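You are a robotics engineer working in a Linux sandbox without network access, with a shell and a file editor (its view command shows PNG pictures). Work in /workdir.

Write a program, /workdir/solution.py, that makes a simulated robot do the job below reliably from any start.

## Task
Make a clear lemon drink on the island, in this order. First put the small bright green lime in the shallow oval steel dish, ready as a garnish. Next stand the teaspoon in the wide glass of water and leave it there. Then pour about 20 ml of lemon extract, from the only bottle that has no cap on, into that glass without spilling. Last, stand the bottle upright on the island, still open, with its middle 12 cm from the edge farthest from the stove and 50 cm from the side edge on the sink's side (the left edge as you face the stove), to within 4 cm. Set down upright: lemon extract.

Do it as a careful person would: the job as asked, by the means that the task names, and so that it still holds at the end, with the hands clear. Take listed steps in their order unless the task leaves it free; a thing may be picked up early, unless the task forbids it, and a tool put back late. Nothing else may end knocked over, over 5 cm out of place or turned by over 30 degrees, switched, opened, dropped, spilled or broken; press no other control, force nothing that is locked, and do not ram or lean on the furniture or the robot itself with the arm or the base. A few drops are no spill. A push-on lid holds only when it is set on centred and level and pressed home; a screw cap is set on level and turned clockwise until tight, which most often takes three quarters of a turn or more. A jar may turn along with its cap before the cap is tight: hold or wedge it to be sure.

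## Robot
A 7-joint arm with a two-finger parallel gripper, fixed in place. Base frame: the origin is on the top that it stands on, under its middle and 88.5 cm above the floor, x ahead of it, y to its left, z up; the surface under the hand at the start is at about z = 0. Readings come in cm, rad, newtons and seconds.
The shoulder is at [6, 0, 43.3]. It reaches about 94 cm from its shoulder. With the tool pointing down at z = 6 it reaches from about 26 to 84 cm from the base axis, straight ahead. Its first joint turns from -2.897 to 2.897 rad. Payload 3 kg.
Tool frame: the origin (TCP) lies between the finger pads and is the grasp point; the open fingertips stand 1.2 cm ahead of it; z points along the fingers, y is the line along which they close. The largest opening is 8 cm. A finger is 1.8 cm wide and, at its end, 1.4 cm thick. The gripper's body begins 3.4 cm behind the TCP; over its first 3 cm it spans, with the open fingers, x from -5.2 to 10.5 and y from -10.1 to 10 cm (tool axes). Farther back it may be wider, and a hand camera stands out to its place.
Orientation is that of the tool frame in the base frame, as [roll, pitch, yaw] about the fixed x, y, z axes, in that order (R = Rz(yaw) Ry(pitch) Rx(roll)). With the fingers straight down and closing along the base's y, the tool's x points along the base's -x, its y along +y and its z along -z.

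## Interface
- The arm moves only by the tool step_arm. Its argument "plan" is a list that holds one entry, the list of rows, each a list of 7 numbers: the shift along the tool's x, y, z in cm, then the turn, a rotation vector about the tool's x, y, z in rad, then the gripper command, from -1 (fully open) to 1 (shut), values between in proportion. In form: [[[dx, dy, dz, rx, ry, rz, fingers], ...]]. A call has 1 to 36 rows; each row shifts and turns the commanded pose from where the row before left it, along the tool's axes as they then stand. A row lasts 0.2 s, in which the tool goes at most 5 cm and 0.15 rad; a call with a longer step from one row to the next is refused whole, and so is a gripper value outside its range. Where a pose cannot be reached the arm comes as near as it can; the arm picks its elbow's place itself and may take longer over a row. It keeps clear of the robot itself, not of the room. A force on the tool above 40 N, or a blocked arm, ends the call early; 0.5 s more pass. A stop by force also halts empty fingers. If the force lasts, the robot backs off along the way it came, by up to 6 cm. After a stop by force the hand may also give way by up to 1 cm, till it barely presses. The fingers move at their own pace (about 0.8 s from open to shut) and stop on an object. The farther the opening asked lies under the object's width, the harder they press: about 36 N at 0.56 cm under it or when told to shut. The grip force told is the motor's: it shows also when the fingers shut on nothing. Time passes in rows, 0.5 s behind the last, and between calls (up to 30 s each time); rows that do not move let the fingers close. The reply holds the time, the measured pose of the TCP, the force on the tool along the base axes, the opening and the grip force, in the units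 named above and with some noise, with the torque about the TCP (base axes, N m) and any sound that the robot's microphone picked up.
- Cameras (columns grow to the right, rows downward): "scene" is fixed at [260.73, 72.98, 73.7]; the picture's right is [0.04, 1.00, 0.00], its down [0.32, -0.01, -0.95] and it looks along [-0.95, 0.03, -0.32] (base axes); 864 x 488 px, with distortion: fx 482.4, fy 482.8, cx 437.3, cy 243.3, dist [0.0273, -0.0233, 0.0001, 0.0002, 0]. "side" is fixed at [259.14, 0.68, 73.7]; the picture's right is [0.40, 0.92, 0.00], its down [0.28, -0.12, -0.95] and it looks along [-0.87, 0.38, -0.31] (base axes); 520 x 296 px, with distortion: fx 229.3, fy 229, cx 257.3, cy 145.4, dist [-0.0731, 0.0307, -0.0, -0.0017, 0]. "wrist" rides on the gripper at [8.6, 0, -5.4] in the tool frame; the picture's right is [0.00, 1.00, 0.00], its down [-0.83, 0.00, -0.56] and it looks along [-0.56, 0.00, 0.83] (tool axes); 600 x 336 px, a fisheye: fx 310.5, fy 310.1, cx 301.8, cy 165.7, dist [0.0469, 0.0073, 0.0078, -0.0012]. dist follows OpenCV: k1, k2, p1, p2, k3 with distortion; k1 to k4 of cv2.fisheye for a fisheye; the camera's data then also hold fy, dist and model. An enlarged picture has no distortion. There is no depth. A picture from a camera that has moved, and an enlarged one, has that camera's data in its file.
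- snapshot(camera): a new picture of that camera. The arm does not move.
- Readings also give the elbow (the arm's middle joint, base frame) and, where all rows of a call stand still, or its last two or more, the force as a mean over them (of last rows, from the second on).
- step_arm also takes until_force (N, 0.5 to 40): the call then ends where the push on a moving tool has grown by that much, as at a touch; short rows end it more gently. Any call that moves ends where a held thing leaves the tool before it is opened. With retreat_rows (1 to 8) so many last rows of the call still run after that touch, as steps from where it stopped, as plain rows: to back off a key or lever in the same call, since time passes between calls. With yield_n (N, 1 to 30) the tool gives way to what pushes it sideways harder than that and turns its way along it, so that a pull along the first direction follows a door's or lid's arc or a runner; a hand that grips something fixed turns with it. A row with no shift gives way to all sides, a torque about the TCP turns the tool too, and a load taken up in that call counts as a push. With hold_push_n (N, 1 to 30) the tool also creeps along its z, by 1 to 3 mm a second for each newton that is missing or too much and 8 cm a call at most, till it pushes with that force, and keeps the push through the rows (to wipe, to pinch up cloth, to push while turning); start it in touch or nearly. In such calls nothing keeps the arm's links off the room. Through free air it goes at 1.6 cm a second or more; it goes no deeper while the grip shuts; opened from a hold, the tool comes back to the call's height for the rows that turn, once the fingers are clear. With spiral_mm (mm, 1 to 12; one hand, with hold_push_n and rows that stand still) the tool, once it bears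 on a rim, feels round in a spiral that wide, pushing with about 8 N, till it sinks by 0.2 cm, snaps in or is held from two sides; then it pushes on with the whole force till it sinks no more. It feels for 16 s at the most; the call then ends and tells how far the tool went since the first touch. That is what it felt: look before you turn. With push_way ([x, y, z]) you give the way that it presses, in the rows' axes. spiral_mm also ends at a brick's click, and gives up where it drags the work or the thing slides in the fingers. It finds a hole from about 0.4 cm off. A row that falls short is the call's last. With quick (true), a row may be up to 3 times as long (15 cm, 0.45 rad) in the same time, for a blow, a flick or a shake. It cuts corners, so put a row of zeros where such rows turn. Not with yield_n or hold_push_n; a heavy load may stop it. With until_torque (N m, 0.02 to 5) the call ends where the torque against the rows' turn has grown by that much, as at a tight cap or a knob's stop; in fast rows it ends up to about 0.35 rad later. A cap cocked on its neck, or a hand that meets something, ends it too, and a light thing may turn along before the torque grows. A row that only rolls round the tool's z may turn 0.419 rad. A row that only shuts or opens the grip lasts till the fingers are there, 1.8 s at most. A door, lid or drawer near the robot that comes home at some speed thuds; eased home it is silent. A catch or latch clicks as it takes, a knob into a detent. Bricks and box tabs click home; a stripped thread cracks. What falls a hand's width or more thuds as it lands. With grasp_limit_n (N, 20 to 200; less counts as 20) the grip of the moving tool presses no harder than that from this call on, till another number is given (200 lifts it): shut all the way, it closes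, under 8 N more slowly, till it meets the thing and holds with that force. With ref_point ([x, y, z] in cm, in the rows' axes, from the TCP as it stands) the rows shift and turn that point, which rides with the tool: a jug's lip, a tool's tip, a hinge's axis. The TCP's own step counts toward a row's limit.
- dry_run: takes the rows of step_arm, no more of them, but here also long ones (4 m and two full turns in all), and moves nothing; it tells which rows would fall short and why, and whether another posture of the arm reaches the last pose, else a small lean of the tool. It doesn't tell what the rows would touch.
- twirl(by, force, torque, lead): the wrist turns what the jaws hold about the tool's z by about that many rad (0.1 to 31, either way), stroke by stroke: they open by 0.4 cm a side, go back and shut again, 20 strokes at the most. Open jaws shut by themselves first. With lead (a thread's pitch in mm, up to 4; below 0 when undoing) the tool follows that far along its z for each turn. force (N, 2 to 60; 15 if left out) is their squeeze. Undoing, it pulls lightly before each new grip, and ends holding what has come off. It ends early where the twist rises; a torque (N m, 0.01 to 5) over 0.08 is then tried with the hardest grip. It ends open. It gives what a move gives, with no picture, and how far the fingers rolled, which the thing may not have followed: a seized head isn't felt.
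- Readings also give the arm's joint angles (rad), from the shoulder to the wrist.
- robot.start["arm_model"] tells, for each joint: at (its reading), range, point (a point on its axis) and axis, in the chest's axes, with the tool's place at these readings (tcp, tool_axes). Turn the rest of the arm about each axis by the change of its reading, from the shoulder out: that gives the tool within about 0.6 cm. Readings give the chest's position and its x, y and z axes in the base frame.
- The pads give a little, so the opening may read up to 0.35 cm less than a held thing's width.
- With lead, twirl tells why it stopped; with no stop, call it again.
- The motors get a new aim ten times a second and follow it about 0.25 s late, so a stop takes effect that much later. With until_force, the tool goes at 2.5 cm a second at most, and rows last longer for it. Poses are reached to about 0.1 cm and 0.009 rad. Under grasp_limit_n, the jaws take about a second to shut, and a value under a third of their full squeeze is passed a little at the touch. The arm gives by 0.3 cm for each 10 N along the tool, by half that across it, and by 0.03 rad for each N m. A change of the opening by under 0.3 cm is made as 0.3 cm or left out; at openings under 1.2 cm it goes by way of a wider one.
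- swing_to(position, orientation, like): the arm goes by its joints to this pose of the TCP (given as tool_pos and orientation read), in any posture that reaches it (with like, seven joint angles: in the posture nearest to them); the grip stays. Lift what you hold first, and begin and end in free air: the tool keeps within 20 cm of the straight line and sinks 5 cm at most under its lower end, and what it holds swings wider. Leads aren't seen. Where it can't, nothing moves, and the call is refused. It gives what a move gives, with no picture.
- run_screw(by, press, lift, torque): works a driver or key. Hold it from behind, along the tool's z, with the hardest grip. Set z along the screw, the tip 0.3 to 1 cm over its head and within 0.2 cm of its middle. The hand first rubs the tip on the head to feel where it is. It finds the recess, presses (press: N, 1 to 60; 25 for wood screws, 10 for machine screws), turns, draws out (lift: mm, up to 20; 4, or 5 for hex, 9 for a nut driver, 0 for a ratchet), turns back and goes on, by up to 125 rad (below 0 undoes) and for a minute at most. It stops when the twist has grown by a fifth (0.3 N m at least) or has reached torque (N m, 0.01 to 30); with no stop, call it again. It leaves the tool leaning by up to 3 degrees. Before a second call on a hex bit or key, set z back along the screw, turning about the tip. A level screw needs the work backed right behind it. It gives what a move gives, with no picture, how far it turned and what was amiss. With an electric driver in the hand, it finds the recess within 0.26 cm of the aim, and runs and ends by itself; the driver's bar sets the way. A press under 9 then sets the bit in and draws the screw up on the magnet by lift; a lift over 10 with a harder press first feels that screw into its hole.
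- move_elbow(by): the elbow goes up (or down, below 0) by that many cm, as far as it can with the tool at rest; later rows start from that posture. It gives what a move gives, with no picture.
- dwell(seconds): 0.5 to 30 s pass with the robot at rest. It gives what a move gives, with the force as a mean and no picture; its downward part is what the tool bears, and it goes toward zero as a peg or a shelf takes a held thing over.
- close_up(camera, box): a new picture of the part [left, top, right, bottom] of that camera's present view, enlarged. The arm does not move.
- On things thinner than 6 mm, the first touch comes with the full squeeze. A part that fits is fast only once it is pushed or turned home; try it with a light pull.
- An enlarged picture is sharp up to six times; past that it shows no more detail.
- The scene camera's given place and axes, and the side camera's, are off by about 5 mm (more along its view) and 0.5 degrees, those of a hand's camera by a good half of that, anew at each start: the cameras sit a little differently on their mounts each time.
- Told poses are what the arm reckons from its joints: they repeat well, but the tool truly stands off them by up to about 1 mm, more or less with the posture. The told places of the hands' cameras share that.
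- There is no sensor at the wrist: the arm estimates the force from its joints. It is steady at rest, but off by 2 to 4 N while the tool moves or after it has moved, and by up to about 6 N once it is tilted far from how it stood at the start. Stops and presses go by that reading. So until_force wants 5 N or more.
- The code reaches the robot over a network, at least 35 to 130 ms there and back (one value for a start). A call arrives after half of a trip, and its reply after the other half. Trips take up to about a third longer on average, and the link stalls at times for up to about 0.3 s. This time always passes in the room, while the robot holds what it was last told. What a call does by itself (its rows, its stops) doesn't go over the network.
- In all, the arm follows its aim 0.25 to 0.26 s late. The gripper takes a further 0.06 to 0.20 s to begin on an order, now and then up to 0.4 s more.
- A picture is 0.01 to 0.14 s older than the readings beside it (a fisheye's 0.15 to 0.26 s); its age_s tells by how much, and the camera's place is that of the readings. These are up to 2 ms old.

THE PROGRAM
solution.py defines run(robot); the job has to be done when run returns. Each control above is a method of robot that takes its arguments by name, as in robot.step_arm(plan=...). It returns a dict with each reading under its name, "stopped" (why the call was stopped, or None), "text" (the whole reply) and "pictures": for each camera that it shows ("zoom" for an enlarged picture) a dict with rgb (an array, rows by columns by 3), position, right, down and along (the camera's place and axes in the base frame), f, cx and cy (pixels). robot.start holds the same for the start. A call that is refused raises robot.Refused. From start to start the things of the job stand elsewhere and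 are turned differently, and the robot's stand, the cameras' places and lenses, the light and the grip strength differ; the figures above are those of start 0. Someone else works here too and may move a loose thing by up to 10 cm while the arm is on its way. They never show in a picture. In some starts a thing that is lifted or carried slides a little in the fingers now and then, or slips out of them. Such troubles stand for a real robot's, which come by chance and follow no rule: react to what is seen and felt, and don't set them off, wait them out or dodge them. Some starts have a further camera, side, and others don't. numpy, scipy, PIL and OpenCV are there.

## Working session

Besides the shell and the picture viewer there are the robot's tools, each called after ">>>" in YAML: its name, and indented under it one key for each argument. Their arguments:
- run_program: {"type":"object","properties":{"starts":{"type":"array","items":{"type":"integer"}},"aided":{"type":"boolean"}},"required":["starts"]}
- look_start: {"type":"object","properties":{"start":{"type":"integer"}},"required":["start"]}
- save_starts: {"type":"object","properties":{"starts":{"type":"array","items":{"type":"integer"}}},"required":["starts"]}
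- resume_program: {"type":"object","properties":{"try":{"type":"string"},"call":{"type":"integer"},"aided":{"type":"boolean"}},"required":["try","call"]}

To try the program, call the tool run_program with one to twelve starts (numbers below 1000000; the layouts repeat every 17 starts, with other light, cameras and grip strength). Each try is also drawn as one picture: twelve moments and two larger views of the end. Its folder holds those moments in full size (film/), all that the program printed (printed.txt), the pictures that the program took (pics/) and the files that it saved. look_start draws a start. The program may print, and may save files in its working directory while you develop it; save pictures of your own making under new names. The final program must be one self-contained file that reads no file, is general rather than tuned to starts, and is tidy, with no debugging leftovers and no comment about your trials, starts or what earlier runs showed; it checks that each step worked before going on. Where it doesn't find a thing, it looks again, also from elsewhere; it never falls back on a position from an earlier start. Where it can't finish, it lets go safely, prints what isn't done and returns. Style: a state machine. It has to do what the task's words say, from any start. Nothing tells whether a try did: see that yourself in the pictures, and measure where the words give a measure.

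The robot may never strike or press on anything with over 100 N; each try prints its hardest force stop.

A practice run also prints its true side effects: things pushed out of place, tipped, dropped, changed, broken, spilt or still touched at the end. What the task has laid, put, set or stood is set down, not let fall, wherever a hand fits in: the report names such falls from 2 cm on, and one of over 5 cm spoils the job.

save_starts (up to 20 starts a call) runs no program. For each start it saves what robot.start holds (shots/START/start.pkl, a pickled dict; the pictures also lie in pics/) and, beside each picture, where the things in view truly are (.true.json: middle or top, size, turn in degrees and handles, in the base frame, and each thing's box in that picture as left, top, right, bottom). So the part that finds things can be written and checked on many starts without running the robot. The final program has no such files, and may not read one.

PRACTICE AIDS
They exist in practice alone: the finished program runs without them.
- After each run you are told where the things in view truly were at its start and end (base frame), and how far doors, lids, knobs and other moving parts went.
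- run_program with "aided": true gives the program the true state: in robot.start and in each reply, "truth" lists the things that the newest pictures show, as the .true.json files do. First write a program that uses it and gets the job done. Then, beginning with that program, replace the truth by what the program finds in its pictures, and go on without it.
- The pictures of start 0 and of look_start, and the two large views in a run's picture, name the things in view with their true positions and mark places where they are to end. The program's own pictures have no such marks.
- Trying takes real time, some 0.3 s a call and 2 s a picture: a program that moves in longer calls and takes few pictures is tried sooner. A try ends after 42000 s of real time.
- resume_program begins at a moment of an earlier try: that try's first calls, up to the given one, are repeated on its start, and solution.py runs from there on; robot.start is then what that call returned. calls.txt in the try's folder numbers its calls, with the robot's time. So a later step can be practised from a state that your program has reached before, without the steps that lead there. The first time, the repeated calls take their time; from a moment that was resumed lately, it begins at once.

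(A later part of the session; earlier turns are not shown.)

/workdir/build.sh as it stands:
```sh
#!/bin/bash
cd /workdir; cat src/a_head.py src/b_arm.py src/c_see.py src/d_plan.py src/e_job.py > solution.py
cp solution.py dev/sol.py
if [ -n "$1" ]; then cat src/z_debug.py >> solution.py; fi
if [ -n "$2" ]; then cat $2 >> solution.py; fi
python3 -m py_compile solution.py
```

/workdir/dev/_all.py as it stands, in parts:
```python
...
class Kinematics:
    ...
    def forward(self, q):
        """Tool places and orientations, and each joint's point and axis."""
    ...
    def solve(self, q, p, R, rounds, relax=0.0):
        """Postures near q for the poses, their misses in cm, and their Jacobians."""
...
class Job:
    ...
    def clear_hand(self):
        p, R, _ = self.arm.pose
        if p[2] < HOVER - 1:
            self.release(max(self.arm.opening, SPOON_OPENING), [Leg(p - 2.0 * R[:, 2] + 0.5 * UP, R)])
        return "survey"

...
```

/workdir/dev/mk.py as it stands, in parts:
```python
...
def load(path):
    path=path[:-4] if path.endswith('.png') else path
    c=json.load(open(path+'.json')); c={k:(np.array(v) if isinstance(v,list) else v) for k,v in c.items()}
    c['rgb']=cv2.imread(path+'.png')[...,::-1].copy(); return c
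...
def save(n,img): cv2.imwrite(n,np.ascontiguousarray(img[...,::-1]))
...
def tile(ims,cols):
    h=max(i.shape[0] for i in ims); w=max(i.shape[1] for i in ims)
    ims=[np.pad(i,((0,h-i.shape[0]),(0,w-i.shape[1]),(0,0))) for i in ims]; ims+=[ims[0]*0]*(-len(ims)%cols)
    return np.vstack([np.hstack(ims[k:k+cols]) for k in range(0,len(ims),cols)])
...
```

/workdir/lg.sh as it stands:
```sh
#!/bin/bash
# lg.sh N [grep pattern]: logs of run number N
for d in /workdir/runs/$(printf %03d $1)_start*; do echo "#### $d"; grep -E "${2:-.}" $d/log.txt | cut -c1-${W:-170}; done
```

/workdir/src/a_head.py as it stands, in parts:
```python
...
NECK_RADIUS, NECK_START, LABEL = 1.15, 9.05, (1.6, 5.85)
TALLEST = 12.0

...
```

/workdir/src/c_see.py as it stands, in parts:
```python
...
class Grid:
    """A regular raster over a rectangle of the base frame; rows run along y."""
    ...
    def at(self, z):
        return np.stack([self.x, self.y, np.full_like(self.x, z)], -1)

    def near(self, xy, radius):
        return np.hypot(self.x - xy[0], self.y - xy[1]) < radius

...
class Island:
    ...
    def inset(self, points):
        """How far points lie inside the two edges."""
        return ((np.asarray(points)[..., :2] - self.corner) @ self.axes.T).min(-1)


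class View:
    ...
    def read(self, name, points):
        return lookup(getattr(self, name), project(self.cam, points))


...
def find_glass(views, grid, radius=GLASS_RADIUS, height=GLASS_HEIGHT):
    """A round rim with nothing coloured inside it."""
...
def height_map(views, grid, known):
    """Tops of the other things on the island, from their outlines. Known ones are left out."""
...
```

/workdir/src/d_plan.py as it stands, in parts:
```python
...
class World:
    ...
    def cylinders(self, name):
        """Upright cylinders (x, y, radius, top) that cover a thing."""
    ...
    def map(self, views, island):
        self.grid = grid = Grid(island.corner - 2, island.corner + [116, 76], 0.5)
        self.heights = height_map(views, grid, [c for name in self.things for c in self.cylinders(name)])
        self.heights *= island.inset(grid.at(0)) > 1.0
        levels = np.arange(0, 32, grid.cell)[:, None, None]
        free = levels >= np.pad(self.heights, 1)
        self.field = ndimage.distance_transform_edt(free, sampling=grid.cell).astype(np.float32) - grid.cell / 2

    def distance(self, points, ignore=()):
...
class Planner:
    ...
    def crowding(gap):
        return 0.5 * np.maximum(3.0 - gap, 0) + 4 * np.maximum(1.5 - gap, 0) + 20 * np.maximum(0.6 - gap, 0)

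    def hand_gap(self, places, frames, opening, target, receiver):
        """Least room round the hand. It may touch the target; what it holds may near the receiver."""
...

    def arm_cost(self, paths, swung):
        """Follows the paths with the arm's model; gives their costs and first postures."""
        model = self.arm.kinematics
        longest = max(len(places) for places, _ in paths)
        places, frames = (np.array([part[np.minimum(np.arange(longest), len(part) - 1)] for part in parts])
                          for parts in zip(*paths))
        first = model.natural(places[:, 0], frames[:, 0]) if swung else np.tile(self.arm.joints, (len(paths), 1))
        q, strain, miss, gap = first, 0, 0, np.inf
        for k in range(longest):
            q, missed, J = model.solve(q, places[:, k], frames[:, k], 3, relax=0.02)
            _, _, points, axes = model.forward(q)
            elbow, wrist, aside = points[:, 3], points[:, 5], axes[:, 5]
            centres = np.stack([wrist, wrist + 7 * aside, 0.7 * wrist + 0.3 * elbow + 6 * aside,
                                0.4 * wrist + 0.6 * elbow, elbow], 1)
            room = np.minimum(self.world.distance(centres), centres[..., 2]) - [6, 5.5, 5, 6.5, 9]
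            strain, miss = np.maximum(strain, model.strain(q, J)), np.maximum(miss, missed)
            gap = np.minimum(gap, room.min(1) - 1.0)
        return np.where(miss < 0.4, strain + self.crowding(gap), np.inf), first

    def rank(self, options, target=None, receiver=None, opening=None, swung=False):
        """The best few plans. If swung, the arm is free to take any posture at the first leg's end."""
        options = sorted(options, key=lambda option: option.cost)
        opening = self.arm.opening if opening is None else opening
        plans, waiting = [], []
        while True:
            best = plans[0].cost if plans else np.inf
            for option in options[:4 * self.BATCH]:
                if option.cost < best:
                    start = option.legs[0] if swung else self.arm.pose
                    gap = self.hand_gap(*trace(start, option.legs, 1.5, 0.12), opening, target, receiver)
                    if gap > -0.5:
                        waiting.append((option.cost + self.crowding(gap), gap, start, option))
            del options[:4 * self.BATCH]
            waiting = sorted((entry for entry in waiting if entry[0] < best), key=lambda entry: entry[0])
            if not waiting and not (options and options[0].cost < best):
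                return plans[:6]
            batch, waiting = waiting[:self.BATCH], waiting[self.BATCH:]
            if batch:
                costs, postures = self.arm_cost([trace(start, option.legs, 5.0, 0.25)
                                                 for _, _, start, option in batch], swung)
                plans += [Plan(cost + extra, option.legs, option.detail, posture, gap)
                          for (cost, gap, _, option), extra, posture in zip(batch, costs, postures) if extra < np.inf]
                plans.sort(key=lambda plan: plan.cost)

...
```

View /workdir/v/m.png

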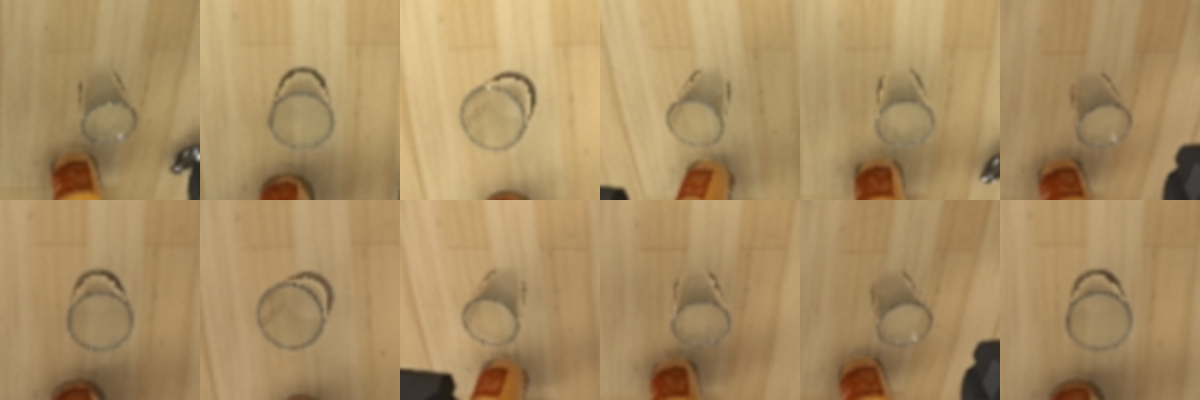

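```bash
cd /workdir && python3 - <<'E'
def sub(f,a,b):
    s=open(f).read(); assert s.count(a)==1,(f,a,s.count(a)); open(f,'w').write(s.replace(a,b))
sub('src/a_head.py','TALLEST = 12.0','SMALL_GLASS_RADIUS, SMALL_GLASS_HEIGHT = 2.25, 5.6\nTALLEST = 12.0')
sub('src/d_plan.py','''        self.grid = grid = Grid(island.corner - 2, island.corner + [116, 76], 0.5)
        self.heights = height_map(views, grid, [c for name in self.things for c in self.cylinders(name)])
        self.heights *= island.inset(grid.at(0)) > 1.0
        levels = np.arange(0, 32, grid.cell)[:, None, None]
        free = levels >= np.pad(self.heights, 1)
        self.field = ndimage.distance_transform_edt(free, sampling=grid.cell).astype(np.float32) - grid.cell / 2
''','''        """Notes what else stands about. A small clear glass shows only by its rim."""
        self.grid = grid = Grid(island.corner - 2, island.corner + [116, 76], 0.5)
        heights = height_map(views, grid, [c for name in self.things for c in self.cylinders(name)])
        self.fill(heights * (island.inset(grid.at(0)) > 1.0))
        fine = Grid(island.corner, island.corner + [100, 55], 0.2)
        fine.free = self.distance(fine.at(SMALL_GLASS_HEIGHT)) > 1.5
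        small = find_glass(views, fine, SMALL_GLASS_RADIUS, SMALL_GLASS_HEIGHT)
        if small.score > 0.17:
            self.fill(np.maximum(self.heights, SMALL_GLASS_HEIGHT * grid.near(small.xy, SMALL_GLASS_RADIUS + 0.2)))

    def fill(self, heights):
        self.heights, cell = heights, self.grid.cell
        free = np.arange(0, 32, cell)[:, None, None] >= np.pad(heights, 1)
        self.field = ndimage.distance_transform_edt(free, sampling=cell).astype(np.float32) - cell / 2
''')
sub('src/d_plan.py','''        q, strain, miss, gap = first, 0, 0, np.inf
        for k in range(longest):
            q, missed, J = model.solve(q, places[:, k], frames[:, k], 3, relax=0.02)
            _, _, points, axes = model.forward(q)
            elbow, wrist, aside = points[:, 3], points[:, 5], axes[:, 5]
            centres = np.stack([wrist, wrist + 7 * aside, 0.7 * wrist + 0.3 * elbow + 6 * aside,
                                0.4 * wrist + 0.6 * elbow, elbow], 1)
            room = np.minimum(self.world.distance(centres), centres[..., 2]) - [6, 5.5, 5, 6.5, 9]
            strain, miss = np.maximum(strain, model.strain(q, J)), np.maximum(miss, missed)
            gap = np.minimum(gap, room.min(1) - 1.0)
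        return np.where(miss < 0.4, strain + self.crowding(gap), np.inf), first
''','''        least = 0.0 if swung else min(0.0, self.arm_gap(first)[0] - 0.3)
        q, strain, miss, gap = first, 0, 0, np.inf
        for k in range(longest):
            q, missed, J = model.solve(q, places[:, k], frames[:, k], 3, relax=0.02)
            strain, miss = np.maximum(strain, model.strain(q, J)), np.maximum(miss, missed)
            gap = np.minimum(gap, self.arm_gap(q))
        return np.where((miss < 0.4) & (gap > least), strain + self.crowding(gap), np.inf), first
''')
sub('src/d_plan.py','''    def arm_cost(self, paths, swung):''','''    def arm_gap(self, postures):
        """Least room round the wrist, the forearm and the elbow."""
        _, _, points, axes = self.arm.kinematics.forward(postures)
        elbow, wrist, aside = points[:, 3], points[:, 5], axes[:, 5]
        centres = np.stack([wrist, wrist + 7 * aside, 0.7 * wrist + 0.3 * elbow + 6 * aside,
                            0.4 * wrist + 0.6 * elbow, elbow], 1)
        return (np.minimum(self.world.distance(centres), centres[..., 2]) - [7, 6.5, 6, 7.5, 10]).min(1)

    def arm_cost(self, paths, swung):''')
sub('src/d_plan.py','''        plans, waiting = [], []
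''','''        p, R, _ = self.arm.pose
        least = 0.0 if swung else min(0.0, self.hand_gap(p[None], R[None], opening, target, receiver) - 0.3)
        plans, waiting = [], []
''')
sub('src/d_plan.py','if gap > -0.5:','if gap > least:')
E
./build.sh debug
```

```text
(no output)
```

>>> run_program:
  starts: [0,1,4,10,12,13]
  aided: true

```text
start 0: the program ran to its end; ended at 379 s after 241 calls; force stops 0; side effects: none; picture: runs/010_start0/film.png
truly, at the start (base frame, cm): lime middle [40.8, -44.6, 2.3], turned -50.0 degrees; steel spoon rest middle [49.7, -65.0, 0.9], turned -180.0 degrees; teaspoon middle [61.1, -48.1, 0.7], turned -18.0 degrees; glass top [23.0, -49.9, 0.9], turned -145.0 degrees; two-tier wire stand middle [164.2, 146.5, 18.1], turned 0.0 degrees; lemon extract bottle middle [0.7, -60.0, 5.4], turned 75.0 degrees; tasting glass middle [23.0, -49.9, 4.6], turned -145.0 degrees; island top top [48.1, -27.5, 0.0], turned 0.0 degrees; avocado middle [35.7, -28.3, 5.7], turned 0.0 degrees; avocado middle [41.1, -24.0, 6.0], turned 0.0 degrees; vanilla extract bottle cap middle [10.5, -46.2, 10.3], turned -3.0 degrees; avocado middle [52.2, -29.0, 5.6], turned 0.0 degrees; avocado middle [48.5, -17.1, 5.3], turned 0.0 degrees; vanilla extract bottle middle [10.5, -46.2, 5.4], turned -3.0 degrees; avocado middle [42.6, -9.5, 6.4], turned 0.0 degrees; banana bunch middle [21.8, -11.5, 5.0], turned 0.0 degrees
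truly, at the end (base frame, cm): lime middle [49.8, -65.6, 2.7], turned 83.0 degrees; steel spoon rest middle [49.7, -65.0, 0.9], turned -180.0 degrees; teaspoon middle [24.2, -49.6, 6.6], turned -171.0 degrees; glass top [23.0, -49.9, 0.9], turned -145.0 degrees; two-tier wire stand middle [164.2, 146.5, 18.1], turned 0.0 degrees; lemon extract bottle middle [38.0, -63.7, 5.4], turned -57.0 degrees; tasting glass middle [23.0, -49.9, 4.6], turned -145.0 degrees; island top top [48.1, -27.5, 0.0], turned 0.0 degrees; vanilla extract bottle cap middle [10.5, -46.2, 10.3], turned -3.0 degrees; vanilla extract bottle middle [10.5, -46.2, 5.4], turned -3.0 degrees; mint extract bottle middle [2.5, -47.0, 5.4], turned 6.0 degrees
END [0, 1, 2, 3] {}

start 1: the program ran to its end; ended at 1220 s after 810 calls; force stops 0; side effects: none; picture: runs/010_start1/film.png
truly, at the start (base frame, cm): lime middle [41.4, -44.1, 2.3], turned 167.0 degrees; steel spoon rest middle [71.1, -53.1, 0.9], turned 96.0 degrees; teaspoon middle [51.1, -44.7, 0.7], turned -113.0 degrees; glass top [13.6, -46.3, 0.9], turned -89.0 degrees; two-tier wire stand middle [164.2, 156.5, 18.1], turned 0.0 degrees; lemon extract bottle middle [1.0, -60.8, 5.4], turned 121.0 degrees; tasting glass middle [13.6, -46.3, 4.6], turned -89.0 degrees; mint extract bottle cap middle [2.5, -37.0, 10.3], turned 6.0 degrees; vanilla extract bottle cap middle [10.5, -36.2, 10.3], turned -3.0 degrees; mint extract bottle middle [2.5, -37.0, 5.4], turned 6.0 degrees; vanilla extract bottle middle [10.5, -36.2, 5.4], turned -3.0 degrees; lemon extract bottle cap middle [-5.0, -55.0, 0.7], turned 0.0 degrees
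truly, at the end (base frame, cm): lime middle [72.6, -53.9, 2.8], turned -59.0 degrees; steel spoon rest middle [71.1, -53.1, 0.9], turned 96.0 degrees; teaspoon middle [14.8, -46.4, 6.6], turned 176.0 degrees; glass top [13.6, -46.3, 0.9], turned -89.0 degrees; two-tier wire stand middle [164.2, 156.5, 18.1], turned 0.0 degrees; lemon extract bottle middle [37.1, -54.1, 5.4], turned 159.0 degrees; tasting glass middle [13.6, -46.3, 4.6], turned -89.0 degrees; island top top [48.1, -17.5, 0.0], turned 0.0 degrees; small measuring glass middle [73.5, -35.0, 2.8], turned 0.0 degrees; avocado middle [52.2, -19.0, 5.6], turned 0.0 degrees; avocado middle [62.9, -19.8, 5.6], turned 0.0 degrees; orange concentrate bottle cap middle [84.0, -36.5, 10.3], turned 10.0 degrees; avocado middle [35.7, -18.3, 5.7], turned 0.0 degrees; orange concentrate bottle middle [84.0, -36.5, 5.4], turned 10.0 degrees; avocado middle [41.1, -14.0, 6.0], turned 0.0 degrees; right island drawer middle [72.2, -41.0, -14.4], slid to 0.0 (shut 0.0, open 38.0)
truly, parts that move: left island drawer slides from 0 (shut) to 380 (open) mm: 0 at the start, 0 to 0 on the way, 0 at the end; right island drawer slides from 0 (shut) to 380 (open) mm: 0 at the start, 0 to 0 on the way, 0 at the end
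END [0, 1, 2, 3] {'survey': 7, 'pick_spoon': 3, 'clear_hand': 2, 'pick_bottle': 5, 'pour': 7, 'set_aside': 4}

start 4: the program ran to its end; ended at 580 s after 404 calls; force stops 0; side effects: none; picture: runs/010_start4/film.png
truly, at the start (base frame, cm): lime middle [17.7, -32.2, 2.3], turned 14.0 degrees; steel spoon rest middle [73.9, -52.7, 0.9], turned -118.0 degrees; teaspoon middle [47.4, -35.9, 0.7], turned 0.0 degrees; glass top [19.4, -57.6, 0.9], turned 129.0 degrees; two-tier wire stand middle [164.2, 156.5, 18.1], turned 0.0 degrees; lemon extract bottle middle [1.7, -46.3, 5.4], turned -38.0 degrees; tasting glass middle [19.4, -57.6, 4.6], turned 129.0 degrees; island top top [48.1, -17.5, 0.0], turned 0.0 degrees; vanilla extract bottle cap middle [10.5, -36.2, 10.3], turned -3.0 degrees; mint extract bottle cap middle [2.5, -37.0, 10.3], turned 6.0 degrees; vanilla extract bottle middle [10.5, -36.2, 5.4], turned -3.0 degrees; avocado middle [35.7, -18.3, 5.7], turned 0.0 degrees; mint extract bottle middle [2.5, -37.0, 5.4], turned 6.0 degrees; avocado middle [41.1, -14.0, 6.0], turned 0.0 degrees; avocado middle [52.2, -19.0, 5.6], turned 0.0 degrees
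truly, at the end (base frame, cm): lime middle [18.2, -31.9, 2.3], turned 17.0 degrees; steel spoon rest middle [73.9, -52.7, 0.9], turned -118.0 degrees; teaspoon middle [47.4, -35.9, 0.7], turned 0.0 degrees; glass top [19.4, -57.6, 0.9], turned 129.0 degrees; two-tier wire stand middle [164.2, 156.5, 18.1], turned 0.0 degrees; lemon extract bottle middle [1.7, -46.3, 5.4], turned -38.0 degrees; tasting glass middle [19.4, -57.6, 4.6], turned 129.0 degrees; vanilla extract bottle cap middle [10.5, -36.2, 10.3], turned -3.0 degrees; vanilla extract bottle middle [10.5, -36.2, 5.4], turned -3.0 degrees; mint extract bottle cap middle [2.5, -37.0, 10.3], turned 6.0 degrees; avocado middle [35.7, -18.3, 5.7], turned 0.0 degrees; mint extract bottle middle [2.5, -37.0, 5.4], turned 6.0 degrees; avocado middle [41.1, -14.0, 6.0], turned 0.0 degrees; banana bunch middle [21.8, -1.5, 5.0], turned 0.0 degrees; avocado middle [52.2, -19.0, 5.6], turned 0.0 degrees; left island drawer middle [23.9, -41.0, -14.4], slid to 0.0 (shut 0.0, open 38.0)
truly, parts that move: left island drawer slides from 0 (shut) to 380 (open) mm: 0 at the start, 0 to 0 on the way, 0 at the end; right island drawer slides from 0 (shut) to 380 (open) mm: 0 at the start, 0 to 0 on the way, 0 at the end
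END [] {'survey': 6, 'pick_lime': 6, 'place_lime': 8, 'set_aside': 5}

start 10: the program ran to its end; ended at 433 s after 288 calls; force stops 0; side effects: none; picture: runs/010_start10/film.png
truly, at the start (base frame, cm): lime middle [21.3, -28.3, 2.3], turned -12.0 degrees; steel spoon rest middle [58.6, -52.7, 0.9], turned 66.0 degrees; teaspoon middle [46.5, -44.4, 0.7], turned -105.0 degrees; glass top [26.3, -57.3, 0.9], turned 58.0 degrees; two-tier wire stand middle [164.2, 146.5, 18.1], turned 0.0 degrees; lemon extract bottle middle [5.6, -66.6, 5.4], turned -71.0 degrees; tasting glass middle [26.3, -57.3, 4.6], turned 58.0 degrees; mint extract bottle cap middle [2.5, -47.0, 10.3], turned 6.0 degrees; vanilla extract bottle cap middle [10.5, -46.2, 10.3], turned -3.0 degrees; mint extract bottle middle [2.5, -47.0, 5.4], turned 6.0 degrees; vanilla extract bottle middle [10.5, -46.2, 5.4], turned -3.0 degrees; lemon extract bottle cap middle [-5.0, -65.0, 0.7], turned 0.0 degrees
truly, at the end (base frame, cm): lime middle [58.7, -52.4, 2.7], turned -163.0 degrees; steel spoon rest middle [58.6, -52.7, 0.9], turned 66.0 degrees; teaspoon middle [25.0, -57.4, 6.6], turned 0.0 degrees; glass top [26.3, -57.3, 0.9], turned 58.0 degrees; two-tier wire stand middle [164.2, 146.5, 18.1], turned 0.0 degrees; lemon extract bottle middle [37.5, -63.3, 5.4], turned -174.0 degrees; tasting glass middle [26.3, -57.3, 4.6], turned 58.0 degrees; avocado middle [52.2, -29.0, 5.6], turned 0.0 degrees; avocado middle [62.9, -29.8, 5.6], turned 0.0 degrees; small measuring glass middle [73.5, -45.0, 2.8], turned 0.0 degrees; avocado middle [35.7, -28.3, 5.7], turned 0.0 degrees; avocado middle [41.1, -24.0, 6.0], turned 0.0 degrees; orange concentrate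 bottle cap middle [84.0, -46.5, 10.3], turned 10.0 degrees; avocado middle [57.7, -19.4, 6.0], turned 0.0 degrees; orange concentrate bottle middle [84.0, -46.5, 5.4], turned 10.0 degrees; avocado middle [48.5, -17.1, 5.3], turned 0.0 degrees
truly, parts that move: right island drawer slides from 0 (shut) to 380 (open) mm: 0 at the start, 0 to 0 on the way, 0 at the end; left island drawer slides from 0 (shut) to 380 (open) mm: 0 at the start, 0 to 0 on the way, 0 at the end
END [0, 1, 2, 3] {'survey': 2, 'pick_lime': 2}

start 12: the program ran to its end; ended at 387 s after 303 calls; force stops 0; side effects: none; picture: runs/010_start12/film.png
truly, at the start (base frame, cm): lime middle [21.4, -22.7, 2.3], turned -95.0 degrees; steel spoon rest middle [72.2, -51.4, 0.9], turned -171.0 degrees; teaspoon middle [67.6, -34.6, 0.7], turned 167.0 degrees; glass top [26.1, -45.4, 0.9], turned 134.0 degrees; two-tier wire stand middle [164.2, 166.5, 18.1], turned 0.0 degrees; lemon extract bottle middle [7.7, -42.2, 5.4], turned -84.0 degrees; tasting glass middle [26.1, -45.4, 4.6], turned 134.0 degrees; island top top [48.1, -7.5, 0.0], turned 0.0 degrees; vanilla extract bottle cap middle [10.5, -26.2, 10.3], turned -3.0 degrees; mint extract bottle cap middle [2.5, -27.0, 10.3], turned 6.0 degrees; vanilla extract bottle middle [10.5, -26.2, 5.4], turned -3.0 degrees; mint extract bottle middle [2.5, -27.0, 5.4], turned 6.0 degrees; lemon extract bottle cap middle [-5.0, -45.0, 0.7], turned 0.0 degrees
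truly, at the end (base frame, cm): lime middle [72.5, -50.9, 2.7], turned 110.0 degrees; steel spoon rest middle [72.2, -51.4, 0.9], turned -171.0 degrees; teaspoon middle [67.6, -34.6, 0.7], turned 167.0 degrees; glass top [26.1, -45.4, 0.9], turned 134.0 degrees; two-tier wire stand middle [164.2, 166.5, 18.1], turned 0.0 degrees; lemon extract bottle middle [7.7, -42.2, 5.4], turned -84.0 degrees; tasting glass middle [26.1, -45.4, 4.6], turned 134.0 degrees; island top top [48.1, -7.5, 0.0], turned 0.0 degrees; avocado middle [35.7, -8.3, 5.7], turned 0.0 degrees; vanilla extract bottle cap middle [10.5, -26.2, 10.3], turned -3.0 degrees; avocado middle [41.1, -4.0, 6.0], turned 0.0 degrees; vanilla extract bottle middle [10.5, -26.2, 5.4], turned -3.0 degrees; avocado middle [52.2, -9.0, 5.6], turned 0.0 degrees; mint extract bottle cap middle [2.5, -27.0, 10.3], turned 6.0 degrees; avocado middle [48.5, 2.9, 5.3], turned 0.0 degrees; banana bunch middle [21.8, 8.5, 5.0], turned 0.0 degrees
truly, parts that move: left island drawer slides from 0 (shut) to 380 (open) mm: 0 at the start, 0 to 0 on the way, 0 at the end; right island drawer slides from 0 (shut) to 380 (open) mm: 0 at the start, 0 to 0 on the way, 0 at the end
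END [0] {'survey': 8, 'pick_spoon': 7, 'clear_hand': 7}

start 13: the program ran to its end; ended at 600 s after 397 calls; force stops 1, the hardest at 40 N; side effects: none; picture: runs/010_start13/film.png
truly, at the start (base frame, cm): lime middle [15.8, -60.7, 2.3], turned 96.0 degrees; steel spoon rest middle [54.5, -65.1, 0.9], turned 128.0 degrees; teaspoon middle [78.8, -32.5, 0.7], turned -32.0 degrees; glass top [29.4, -67.2, 0.9], turned 86.0 degrees; two-tier wire stand middle [164.2, 146.5, 18.1], turned 0.0 degrees; lemon extract bottle middle [7.7, -72.7, 5.4], turned -119.0 degrees; tasting glass middle [29.4, -67.2, 4.6], turned 86.0 degrees; island top top [48.1, -27.5, 0.0], turned 0.0 degrees; avocado middle [41.1, -24.0, 6.0], turned 0.0 degrees; avocado middle [48.5, -17.1, 5.3], turned 0.0 degrees; avocado middle [42.6, -9.5, 6.4], turned 0.0 degrees; avocado middle [50.6, -10.5, 6.2], turned 0.0 degrees; avocado middle [35.7, -28.3, 5.7], turned 0.0 degrees; avocado middle [52.2, -29.0, 5.6], turned 0.0 degrees; avocado middle [57.7, -19.4, 6.0], turned 0.0 degrees; orange middle [35.8, -6.2, 6.0], turned 0.0 degrees
truly, at the end (base frame, cm): lime middle [55.1, -66.0, 2.7], turned 127.0 degrees; steel spoon rest middle [54.6, -65.1, 0.9], turned 128.0 degrees; teaspoon middle [30.3, -68.1, 6.6], turned 131.0 degrees; glass top [29.4, -67.2, 0.9], turned 86.0 degrees; two-tier wire stand middle [164.2, 146.5, 18.1], turned 0.0 degrees; lemon extract bottle middle [37.7, -64.5, 5.4], turned 168.0 degrees; tasting glass middle [29.4, -67.2, 4.6], turned 86.0 degrees; avocado middle [52.2, -29.0, 5.6], turned 0.0 degrees; avocado middle [35.7, -28.3, 5.7], turned 0.0 degrees; avocado middle [41.1, -24.0, 6.0], turned 0.0 degrees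; avocado middle [62.9, -29.8, 5.6], turned 0.0 degrees; small measuring glass middle [73.5, -45.0, 2.8], turned 0.0 degrees; vanilla extract bottle cap middle [10.5, -46.2, 10.3], turned -3.0 degrees; avocado middle [57.7, -19.4, 6.0], turned 0.0 degrees; avocado middle [48.5, -17.1, 5.3], turned 0.0 degrees; vanilla extract bottle middle [10.5, -46.2, 5.4], turned -3.0 degrees
truly, parts that move: left island drawer slides from 0 (shut) to 380 (open) mm: 0 at the start, 0 to 0 on the way, 0 at the end; right island drawer slides from 0 (shut) to 380 (open) mm: 0 at the start, 0 to 0 on the way, 0 at the end
END [0, 1, 2, 3] {'survey': 2, 'pick_bottle': 2, 'pour': 4}
```

```bash
cd /workdir; cut -c1-165 runs/010_start0/log.txt
```

```text
== survey call 0 t=0.0
   corner [-12.4 -75.8] cpu 10 
   lime [ 40.8 -44.8] a135 s0.88 err [ 0.  -0.2] 5
   dish [ 49.4 -65. ] a0 s0.74 err [-0.3  0. ] 0
   glass [ 22.6 -50. ] a0 s0.35 err [-0.4 -0.1] 0
   bottle [  0.52 -59.94] a0 s0.48 err [-0.18  0.06] 0
   spoon [ 60.8 -48.2] a343 s0.82 err [-0.3 -0.1] 1
== pick_lime call 37 t=34.0
   plan of 64 cpu 0.2: cost 0.15 gap 4.9 head 135 pitch 75 z 11 twist 0 legs 3 detail [ 0. 75.]
   sight #42 lime [ 40.92 -44.68] a135 s0.91 err [ 0.12 -0.08] 5 shift 0.17
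   sight #45 lime [ 41.04 -44.92] a135 s0.92 err [ 0.24 -0.32] 5 shift 0.27
   feel short 0.14 at [ 41.11 -44.86   3.  ]
      [held #51 t=61.4 lime off (own axes) [ 0.43 -0.13 -0.03] tilt 1 vs 0 open 4.37]
   gripped 4.37 [-0.77 -0.    2.89]
== place_lime call 51 t=61.4
   plan of 1188 cpu 0.5: cost 3.43 gap 5.5 head -120 pitch 50 z 15 twist 105 legs 3 detail 239.99999999999997
   sight #57 dish [ 49.64 -65.12] a0 s0.81 err [-0.06 -0.12] 0 shift 0.27
   plan of 1260 cpu 0.4: cost 0.18 gap 4.4 head -90 pitch 75 z 7 twist 30 legs 3 detail 
      [held #61 t=73.8 lime off (own axes) [0.46 0.08 0.02] tilt 4 vs 0 open 4.34]
   feel short 0.82 at [ 49.68 -65.15   3.41]
== check_lime call 66 t=81.6
   plan of 132 cpu 0.3: cost 0.48 gap 6.3 head -80 pitch 62 z 24 twist 10 legs 3 detail 280.0
   sight #71 dish [ 49.64 -65.  ] a0 s0.56 err [-0.06  0.  ] 0 shift 0.12
   sight #73 lime [ 49.76 -65.48] a90 s0.91 err [-0.04  0.12] 7 shift 1.16
== pick_spoon call 73 t=88.2
   plan of 6 cpu 0.0: cost 0.77 gap 2.9 head -17 pitch 52 z 9 twist 0 legs 3 detail [52.]
   sight #79 spoon [ 61.16 -47.96] a344 s0.79 err [0.06 0.14] 2 shift 0.54
   sight #82 spoon [ 61.04 -47.96] a344 s0.81 err [-0.06  0.14] 2 shift 0.12
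   feel short 0.36 at [ 57.55 -46.99   1.46]
      [held #90 t=111.9 spoon off (own axes) [ 0.12 -0.04  0.06] tilt 0 vs 0 open 0.7]
   gripped 0.7 [1.9  0.   3.45]
== place_spoon call 90 t=111.9
   plan of 2376 cpu 0.5: cost 3.70 gap 3.1 head -20 pitch 50 z 19 twist -4 legs 3 detail 340.0
      [held #94 t=117.4 spoon off (own axes) [-0.01  0.07 -0.26] tilt 3 vs 2 open 0.67]
   sight #96 glass [ 23.08 -49.76] a0 s0.65 err [0.08 0.14] 0 shift 0.54
   plan of 192 cpu 0.4: cost 0.64 gap 1.7 head 61 pitch 63 z 11 twist 0 legs 6 detail [45. 91.]
   plan of 868 cpu 0.5: cost 2.56 gap 1.5 head -179 pitch 122 z 22 twist 201 legs 5 detail 1.0000000000000013
      [held #100 t=128.9 spoon off (own axes) [-0.15 -0.03 -0.3 ] tilt 50 vs 46 open 0.67]
   feel short 0.19 at [ 24.75 -49.82  11.25]
== check_spoon call 108 t=146.6
   plan of 124 cpu 0.2: cost 0.24 gap 8.5 head -180 pitch 62 z 29 twist -1 legs 3 detail 180.0
      [TRUTH t=152.8 spoon: [24.7, -49.9, 7.6] -> [24.2, -49.6, 6.6] yaw -171.0 tilt 57]
   sight #113 glass [ 22.84 -49.88] a0 s0.54 err [-0.16  0.02] 0 shift 0.27
    standing spoon [ 22.84 -49.88] a12 s0.97 {'name': 'teaspoon', 'centre': [24.2, -49.6, 6.6], 'size': [14.0, 2.9, 1.4], 'yaw': -171.0, 'tilt': 57, 'foot_top_z': [0
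== pick_bottle call 118 t=156.8
   plan of 216 cpu 0.4: cost 2.41 gap 2.5 head 160 pitch 27 z 7 twist 0 legs 3 detail [160.    27.   401.07]
   sight #123 bottle [  0.52 -60.  ] a0 s0.56 err [-0.18  0.  ] 0 shift 0.06
   sight #126 bottle [  0.71 -60.  ] a0 s0.57 err [0.01 0.  ] 0 shift 0.19
   feel short 0.08 at [  1.03 -60.19   4.23]
      [held #133 t=176.0 bottle off (own axes) [ 0.02 -0.03  0.09] tilt 0 vs 0 open 4.68]
   gripped 4.73 [-3.58  0.    2.21]
== pour call 133 t=176.0
   plan of 2112 cpu 9.4: cost 5.14 gap 1.2 head -105 pitch 27 z 21 twist 95 legs 8 detail [255. 289.]
   plan of 225 cpu 0.5: cost 4.86 gap 1.9 head -135 pitch 27 z 21 twist 65 legs 3 detail 225.00000000000003
   sight #141 glass [ 22.6  -50.24] a0 s0.53 err [-0.4  -0.34] 0 shift 0.43
   plan of 2016 cpu 5.4: cost 4.68 gap 1.2 head -105 pitch 27 z 21 twist 30 legs 8 detail [255. 289.]
      [held #145 t=208.4 bottle off (own axes) [0.31 0.1  0.02] tilt 0 vs 0 open 4.62]
tilt 59.0 level 6.402 poured 0.1
tilt 62.0 level 6.420 poured 0.7
tilt 65.0 level 6.412 poured 0.4
tilt 68.0 level 6.407 poured 0.2
tilt 71.0 level 6.417 poured 0.6
tilt 74.0 level 6.426 poured 0.9
tilt 77.0 level 6.433 poured 1.2
tilt 80.0 level 6.409 poured 0.3
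tilt 83.0 level 6.397 poured -0.1
tilt 86.0 level 6.665 poured 9.9
tilt 87.4 level 6.807 poured 15.3
tilt 88.1 level 6.857 poured 17.2
tilt 88.5 level 6.915 poured 19.4
settled 6.945451232660077 6.400720483446873
settled 6.947255614944192 6.400720483446873
== place_bottle call 219 t=326.4
   plan of 8568 cpu 9.6: cost 5.11 gap 1.4 head 15 pitch 27 z 21 twist -240 legs 6 detail [ 2154.32 -3655.47]
      [held #226 t=353.8 bottle off (own axes) [ 0.5   0.   -0.37] tilt 2 vs 0 open 4.54]
   feel short 1.24 at [ 37.3  -63.95   4.63]
== check_bottle call 237 t=375.7
   plan of 132 cpu 0.3: cost 0.34 gap 10.2 head 20 pitch 30 z 22 twist 5 legs 3 detail 20.0
   sight #241 bottle [ 38.04 -63.55] a0 s0.41 err [0.04 0.15] 0 shift 0.51
END 241 378.9 [0, 1, 2, 3]
```

```bash
cd /workdir && ./lg.sh 10 '^####|^[a-z_]+: |stopped|TRUTH|settled|dry|none' | cut -c1-160 | awk '!s[$0]++' | head -90
```

```text
#### /workdir/runs/010_start0
      [TRUTH t=152.8 spoon: [24.7, -49.9, 7.6] -> [24.2, -49.6, 6.6] yaw -171.0 tilt 57]
settled 6.945451232660077 6.400720483446873
settled 6.947255614944192 6.400720483446873
#### /workdir/runs/010_start1
      [TRUTH t=100.4 lime: [71.4, -53.6, 3.0] -> [72.6, -53.9, 2.8] yaw -59.0 tilt 23]
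      [call 88 step_arm stopped: stopped in row 5: the held thing left the tool; the commanded pose is now the measured one at [52.46, -41.4, 5.58] F [-0.3, 1.1
pick_spoon: the spoon slipped out of the fingers
      [TRUTH t=132.3 spoon: [51.1, -44.7, 0.7] -> [51.2, -44.4, 0.7] yaw -114.0 tilt 0]
pick_spoon: the fingers did not shut on the spoon
      [TRUTH t=204.4 spoon: [51.2, -44.4, 0.7] -> [49.4, -53.1, 0.7] yaw -113.0 tilt 0]
      [TRUTH t=306.6 spoon: [14.7, -46.1, 7.7] -> [14.8, -46.4, 6.6] yaw 176.0 tilt 56]
pour: the water's level does not show
settled 7.467108109578947 7.207150031220789
settled 7.453552066213342 7.207150031220789
#### /workdir/runs/010_start10
   plan: none 64
pick_lime: no clear way to take the lime
      [TRUTH t=206.1 spoon: [25.1, -57.5, 7.4] -> [25.0, -57.4, 6.6] yaw 0.0 tilt 56]
settled 7.027044292292152 6.4182999904758535
settled 7.02841503210215 6.4182999904758535
#### /workdir/runs/010_start12
      [TRUTH t=92.0 lime: [72.0, -50.7, 2.8] -> [72.5, -50.9, 2.7] yaw 110.0 tilt 0]
   plan: none 6
pick_spoon: no clear way to take the spoon
#### /workdir/runs/010_start13
      [TRUTH t=90.7 lime: [54.9, -65.7, 2.8] -> [55.1, -66.0, 2.7] yaw 127.0 tilt 0]
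      [call 84 step_arm stopped: stopped in row 4: the force on the tool passed its limit at 40 N (the readings are from af at [76.28, -30.39, 1.41] F [-0.2, -0
      [TRUTH t=156.7 spoon: [30.0, -67.6, 7.7] -> [30.3, -68.1, 6.6] yaw 131.0 tilt 57]
settled 6.748847913268554 6.318842362576414
settled 6.745754274745439 6.318842362576414
#### /workdir/runs/010_start4
   plan: none 1320
place_lime: no clear way to reach the dish
   plan: none 1260
      [TRUTH t=409.9 lime: [18.0, -31.7, 2.4] -> [18.0, -32.2, 2.3] yaw 22.0 tilt 0]
```

```bash
cd /workdir && grep -vE "^   (lime|dish|glass|bottle|corner|spoon|standing)" runs/010_start1/log.txt | sed -n 12,200p | cut -c1-140 | grep -v "plan of"
```

```text
      [held #61 t=86.3 lime off (own axes) [ 0.   -0.1  -0.15] tilt 22 vs 24 open 4.23]
      [held #64 t=90.6 lime off (own axes) [-0.03  0.05 -0.05] tilt 15 vs 24 open 4.23]
   feel short 1.16 at [ 71.17 -53.3    3.56]
== check_lime call 66 t=95.2
      [TRUTH t=100.4 lime: [71.4, -53.6, 3.0] -> [72.6, -53.9, 2.8] yaw -59.0 tilt 23]
   sight #71 dish [ 70.88 -52.84] a90 s0.57 err [-0.22  0.26] -6 shift 0.87
   sight #73 lime [ 72.92 -54.28] a135 s0.93 err [ 0.32 -0.38] 14 shift 2.24
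== pick_spoon call 73 t=102.2
   sight #79 spoon [ 51.12 -44.52] a247 s0.87 err [0.02 0.18] 0 shift 0.27
   sight #82 spoon [ 51.12 -44.64] a247 s0.83 err [0.02 0.06] 0 shift 0.12
   feel short 0.43 at [ 52.54 -41.46   1.52]
      [call 88 step_arm stopped: stopped in row 5: the held thing left the tool; the commanded pose is now the measured one at [52.46, -41.4
pick_spoon: the spoon slipped out of the fingers
== clear_hand call 88 t=123.5
== survey call 90 t=126.0
      [TRUTH t=132.3 spoon: [51.1, -44.7, 0.7] -> [51.2, -44.4, 0.7] yaw -114.0 tilt 0]
== pick_spoon call 128 t=169.0
   sight #133 spoon [ 51.24 -44.2 ] a247 s0.88 err [0.04 0.2 ] 1 shift 0.34
   sight #136 spoon [ 51.24 -44.32] a247 s0.82 err [0.04 0.08] 1 shift 0.12
   feel short 0.43 at [ 52.67 -41.13   1.52]
pick_spoon: the fingers did not shut on the spoon
== clear_hand call 141 t=194.9
== survey call 143 t=197.4
      [TRUTH t=204.4 spoon: [51.2, -44.4, 0.7] -> [49.4, -53.1, 0.7] yaw -113.0 tilt 0]
== pick_spoon call 181 t=241.3
   sight #186 spoon [ 49.32 -53.24] a247 s0.89 err [-0.08 -0.14] 0 shift 0.37
   sight #189 spoon [ 49.44 -53.24] a247 s0.79 err [ 0.04 -0.14] 0 shift 0.12
   feel short 0.43 at [ 50.85 -50.08   1.52]
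      [held #197 t=272.4 spoon off (own axes) [-0.11 -0.04  0.03] tilt 0 vs 0 open 0.7]
   gripped 0.7 [2.08 0.   3.19]
== place_spoon call 197 t=272.4
      [held #201 t=277.6 spoon off (own axes) [-0.19  0.05 -0.41] tilt 3 vs 8 open 0.7]
   sight #203 glass [ 13.28 -46.08] a0 s0.57 err [-0.32  0.22] 0 shift 0.17
      [held #207 t=287.8 spoon off (own axes) [-0.13  0.01 -0.37] tilt 76 vs 70 open 0.7]
   feel short 0.22 at [ 14.71 -46.09  11.23]
== check_spoon call 212 t=300.0
      [TRUTH t=306.6 spoon: [14.7, -46.1, 7.7] -> [14.8, -46.4, 6.6] yaw 176.0 tilt 56]
   sight #217 glass [ 13.28 -46.44] a0 s0.49 err [-0.32 -0.14] 0 shift 0.36
    standing spoon [ 13.28 -46.44] a358 s0.96 {'name': 'teaspoon', 'centre': [14.8, -46.4, 6.6], 'size': [14.0, 2.9, 1.4], 'yaw': 176.0, 'ti
== pick_bottle call 222 t=311.0
   sight #227 bottle [  1.1  -60.67] a0 s0.58 err [0.1  0.13] 0 shift 0.51
   sight #230 bottle [  1.29 -60.79] a0 s0.53 err [0.29 0.01] 0 shift 0.22
   feel short 0.06 at [  1.62 -60.96   4.21]
      [held #237 t=332.7 bottle off (own axes) [0.24 0.05 0.  ] tilt 0 vs 0 open 4.58]
   gripped 4.58 [-3.72  0.    2.01]
== pour call 237 t=332.7
   sight #244 glass [ 13.28 -46.08] a0 s0.44 err [-0.32  0.22] 0 shift 0.36
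      [held #251 t=355.4 bottle off (own axes) [ 0.5  -0.   -0.37] tilt 56 vs 56 open 4.55]
pour: the water's level does not show
== pour call 256 t=365.1
   sight #263 glass [ 13.04 -45.96] a0 s0.49 err [-0.56  0.34] 0 shift 0.27
pour: the water's level does not show
== pour call 275 t=394.2
   sight #282 glass [ 13.04 -45.96] a0 s0.47 err [-0.56  0.34] 0 shift 0.00
pour: the water's level does not show
== set_aside call 294 t=423.4
   feel short 1.16 at [  1.68 -61.     4.57]
== survey call 303 t=438.8
== pick_bottle call 341 t=480.8
   sight #346 bottle [  0.97 -60.6 ] a0 s0.58 err [0.07 0.1 ] 0 shift 0.33
   sight #349 bottle [  1.22 -60.66] a0 s0.54 err [0.32 0.04] 0 shift 0.26
   feel short 0.06 at [  1.54 -60.81   4.17]
      [held #356 t=510.9 bottle off (own axes) [0.24 0.03 0.  ] tilt 0 vs 0 open 4.61]
   gripped 4.61 [-3.68  0.    2.  ]
== pour call 356 t=510.9
   sight #363 glass [ 13.04 -45.96] a0 s0.48 err [-0.56  0.34] 0 shift 0.43
tilt 59.0 level 6.416 poured -0.4
tilt 62.0 level 6.404 poured -0.9
tilt 65.0 level 6.413 poured -0.5
tilt 68.0 level 6.431 poured 0.1
tilt 71.0 level 6.335 poured -3.4
tilt 74.0 level 6.075 poured -13.1
tilt 77.0 level 6.106 poured -11.9
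tilt 80.0 level 6.072 poured -13.2
tilt 83.0 level 6.059 poured -13.7
tilt 86.0 level 6.076 poured -13.1
tilt 89.0 level 6.387 poured -1.5
tilt 92.0 level 6.576 poured 5.6
tilt 94.1 level 6.681 poured 9.5
tilt 95.6 level 6.827 poured 15.1
tilt 96.3 level 6.799 poured 14.0
tilt 97.1 level 6.874 poured 16.9
tilt 97.6 level 6.868 poured 16.6
tilt 98.0 level 6.972 poured 20.6
pour: the water's level does not show
== set_aside call 462 t=688.1
      [held #466 t=693.0 bottle off (own axes) [ 0.52  0.1  -0.43] tilt 2 vs 0 open 4.52]
      [held #469 t=697.3 bottle off (own axes) [ 0.33 -0.01 -0.33] tilt 0 vs 0 open 4.52]
   feel short 1.29 at [  1.48 -60.9    4.65]
== survey call 471 t=703.9
== pick_bottle call 509 t=742.1
   sight #514 bottle [  0.83 -60.47] a0 s0.59 err [0.03 0.13] 0 shift 0.40
   sight #517 bottle [  1.09 -60.6 ] a0 s0.55 err [0.29 0.  ] 0 shift 0.29
   feel short 0.11 at [  1.37 -60.73   4.14]
   gripped 4.61 [-3.75  0.    1.97]
== pour call 524 t=771.3
      [held #529 t=780.0 bottle off (own axes) [0.48 0.02 0.02] tilt 0 vs 0 open 4.55]
   sight #531 glass [ 13.28 -46.12] a0 s0.43 err [-0.32  0.18] 0 shift 0.17
pour: the water's level does not show
== set_aside call 543 t=805.9
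   feel short 0.83 at [  1.55 -60.75   4.24]
== survey call 552 t=821.9
== pick_bottle call 590 t=863.7
   sight #595 bottle [  0.9  -60.46] a0 s0.56 err [0.1  0.14] 0 shift 0.50
   sight #598 bottle [  1.1  -60.59] a0 s0.55 err [0.3  0.01] 0 shift 0.24
   feel short 0.14 at [  1.62 -60.73   4.19]
   gripped 4.61 [-3.65 -0.    2.15]
== pour call 605 t=892.6
   sight #612 glass [ 13.28 -46.04] a0 s0.43 err [-0.32  0.26] 0 shift 0.38
pour: the water's level does not show
== set_aside call 624 t=924.3
   feel short 0.82 at [  1.62 -60.8    4.22]
== survey call 633 t=940.0
== pick_bottle call 671 t=978.8
   sight #676 bottle [  0.82 -60.4 ] a0 s0.59 err [0.02 0.2 ] 0 shift 0.36
   sight #679 bottle [  1.25 -60.52] a0 s0.51 err [0.45 0.08] 0 shift 0.45
   feel short 0.07 at [  1.6  -60.64   4.18]
      [held #686 t=1008.0 bottle off (own axes) [ 0.36  0.03 -2.21] tilt 0 vs 0 open 4.52]
   gripped 4.52 [-3.56  0.    2.24]
== pour call 686 t=1008.0
   sight #693 glass [ 13.16 -46.12] a0 s0.39 err [-0.44  0.18] 0 shift 0.27
tilt 59.0 level 7.113 poured -3.6
tilt 62.0 level 7.096 poured -4.3
tilt 65.0 level 7.063 poured -5.5
tilt 68.0 level 7.193 poured -0.5
tilt 71.0 level 7.030 poured -6.8
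tilt 74.0 level 7.239 poured 1.2
tilt 77.0 level 7.217 poured 0.4
tilt 80.0 level 7.056 poured -5.8
tilt 83.0 level 7.209 poured 0.1
tilt 86.0 level 7.040 poured -6.4
tilt 89.0 level 7.050 poured -6.1
tilt 92.0 level 7.013 poured -7.5
tilt 95.0 level 6.985 poured -8.5
tilt 98.0 level 6.971 poured -9.1
tilt 101.0 level 7.146 poured -2.4
tilt 104.0 level 7.195 poured -0.5
tilt 107.0 level 7.244 poured 1.4
settled 7.467108109578947 7.207150031220789
settled 7.453552066213342 7.207150031220789
== place_bottle call 797 t=1197.9
   feel short 3.01 at [ 37.79 -53.94   6.4 ]
== check_bottle call 806 t=1216.0
   sight #810 bottle [ 36.96 -54.  ] a0 s0.55 err [-0.14  0.1 ] 0 shift 0.44
END 810 1219.5 [0, 1, 2, 3]
```

```bash
cd /workdir && grep -E "^==|held|tilt|sight|^[a-z_]+:" runs/010_start13/log.txt | sed -n 22,200p | cut -c1-120; grep -E "held.*bottle|^tilt" runs/010_start10/log.txt | cut -c1-120
```

```text
   sight #113 glass [ 29.64 -67.4 ] a0 s0.53 err [ 0.24 -0.2 ] 0 shift 0.12
    standing spoon [ 29.64 -67.4 ] a312 s0.76 {'name': 'teaspoon', 'centre': [30.3, -68.1, 6.6], 'size': [14.0, 2.9, 1.4
== pick_bottle call 118 t=160.6
   sight #123 bottle [  8.22 -72.72] a0 s0.49 err [ 0.52 -0.02] 0 shift 0.44
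   sight #126 bottle [  8.22 -72.78] a0 s0.58 err [ 0.52 -0.08] 0 shift 0.06
== pour call 133 t=181.1
   sight #140 glass [ 29.76 -67.4 ] a0 s0.52 err [ 0.36 -0.2 ] 0 shift 0.12
tilt 59.0 level 6.331 poured -3.0
tilt 62.0 level 6.311 poured -3.7
pour: the water's level does not show
== pour call 167 t=240.0
   sight #174 glass [ 29.64 -67.4 ] a0 s0.55 err [ 0.24 -0.2 ] 0 shift 0.12
tilt 59.0 level 6.361 poured -2.2
pour: the water's level does not show
== pour call 196 t=285.2
   sight #203 glass [ 29.64 -67.4 ] a0 s0.54 err [ 0.24 -0.2 ] 0 shift 0.00
pour: the water's level does not show
== set_aside call 220 t=321.6
== survey call 232 t=348.4
== pick_bottle call 270 t=384.6
   sight #275 bottle [  8.32 -72.64] a0 s0.45 err [0.22 0.26] 0 shift 0.57
   sight #278 bottle [  8.26 -72.7 ] a0 s0.58 err [0.16 0.2 ] 0 shift 0.08
== pour call 285 t=412.4
   sight #292 glass [ 29.64 -66.92] a0 s0.51 err [0.24 0.28] 0 shift 0.54
tilt 59.0 level 6.299 poured -0.7
tilt 62.0 level 6.316 poured -0.1
      [held #314 t=453.7 bottle off (own axes) [-0.02 -0.02  0.04] tilt 65 vs 65 open 4.55]
tilt 65.0 level 6.366 poured 1.8
tilt 68.0 level 6.377 poured 2.2
tilt 70.5 level 6.382 poured 2.3
tilt 73.1 level 6.386 poured 2.5
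tilt 75.6 level 6.404 poured 3.2
tilt 78.0 level 6.398 poured 3.0
tilt 80.4 level 6.397 poured 2.9
tilt 82.8 level 6.469 poured 5.6
tilt 84.9 level 6.630 poured 11.7
tilt 86.1 level 6.642 poured 12.1
tilt 87.2 level 6.799 poured 18.0
tilt 87.6 level 6.788 poured 17.6
tilt 88.0 level 6.865 poured 20.5
== place_bottle call 378 t=557.3
== check_bottle call 393 t=596.8
   sight #397 bottle [ 38.17 -64.71] a0 s0.51 err [ 0.47 -0.21] 0 shift 0.48
      [held #171 t=229.4 bottle off (own axes) [-0.05  0.01 -0.  ] tilt 0 vs 0 open 4.62]
tilt 59.0 level 6.422 poured 0.1
tilt 62.0 level 6.421 poured 0.1
tilt 65.0 level 6.421 poured 0.1
tilt 68.0 level 6.418 poured -0.0
tilt 71.0 level 6.420 poured 0.1
tilt 74.0 level 6.434 poured 0.6
tilt 77.0 level 6.434 poured 0.6
tilt 80.0 level 6.422 poured 0.2
tilt 83.0 level 6.387 poured -1.2
tilt 86.0 level 6.346 poured -2.7
tilt 89.0 level 6.491 poured 2.7
tilt 91.5 level 6.704 poured 10.7
tilt 92.8 level 6.746 poured 12.3
tilt 93.9 level 6.824 poured 15.3
tilt 94.6 level 6.882 poured 17.5
tilt 95.0 level 6.933 poured 19.4
```

```bash
cd /workdir && cat > t15.py <<'E'
import sys; sys.path.insert(0,'dev')
from mk import *
ims=[]
for a in sys.argv[1:]:
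    r,s,*ns=a.split(':')
    F=sorted(glob.glob(f'runs/{r}_start{s}/held_*bottle.pkl'))
    for n in ns:
        f=min(F,key=lambda f:abs(int(f.split('held_')[1][:3])-int(n))); h=pickle.load(open(f,'rb'))
        im=h['cam']['rgb'].copy(); cv2.putText(im,f"{s} #{f.split('held_')[1][:3]} tilt {h['truth']['tilt']}",(5,20),0,0.6,(255,0,0),2); ims.append(im)
save('v/m.png',tile(ims,3))
E
python3 t15.py 010:1:253:395:440 010:13:152:330:372 010:10:190:235:262
```

```text
(no output)
```

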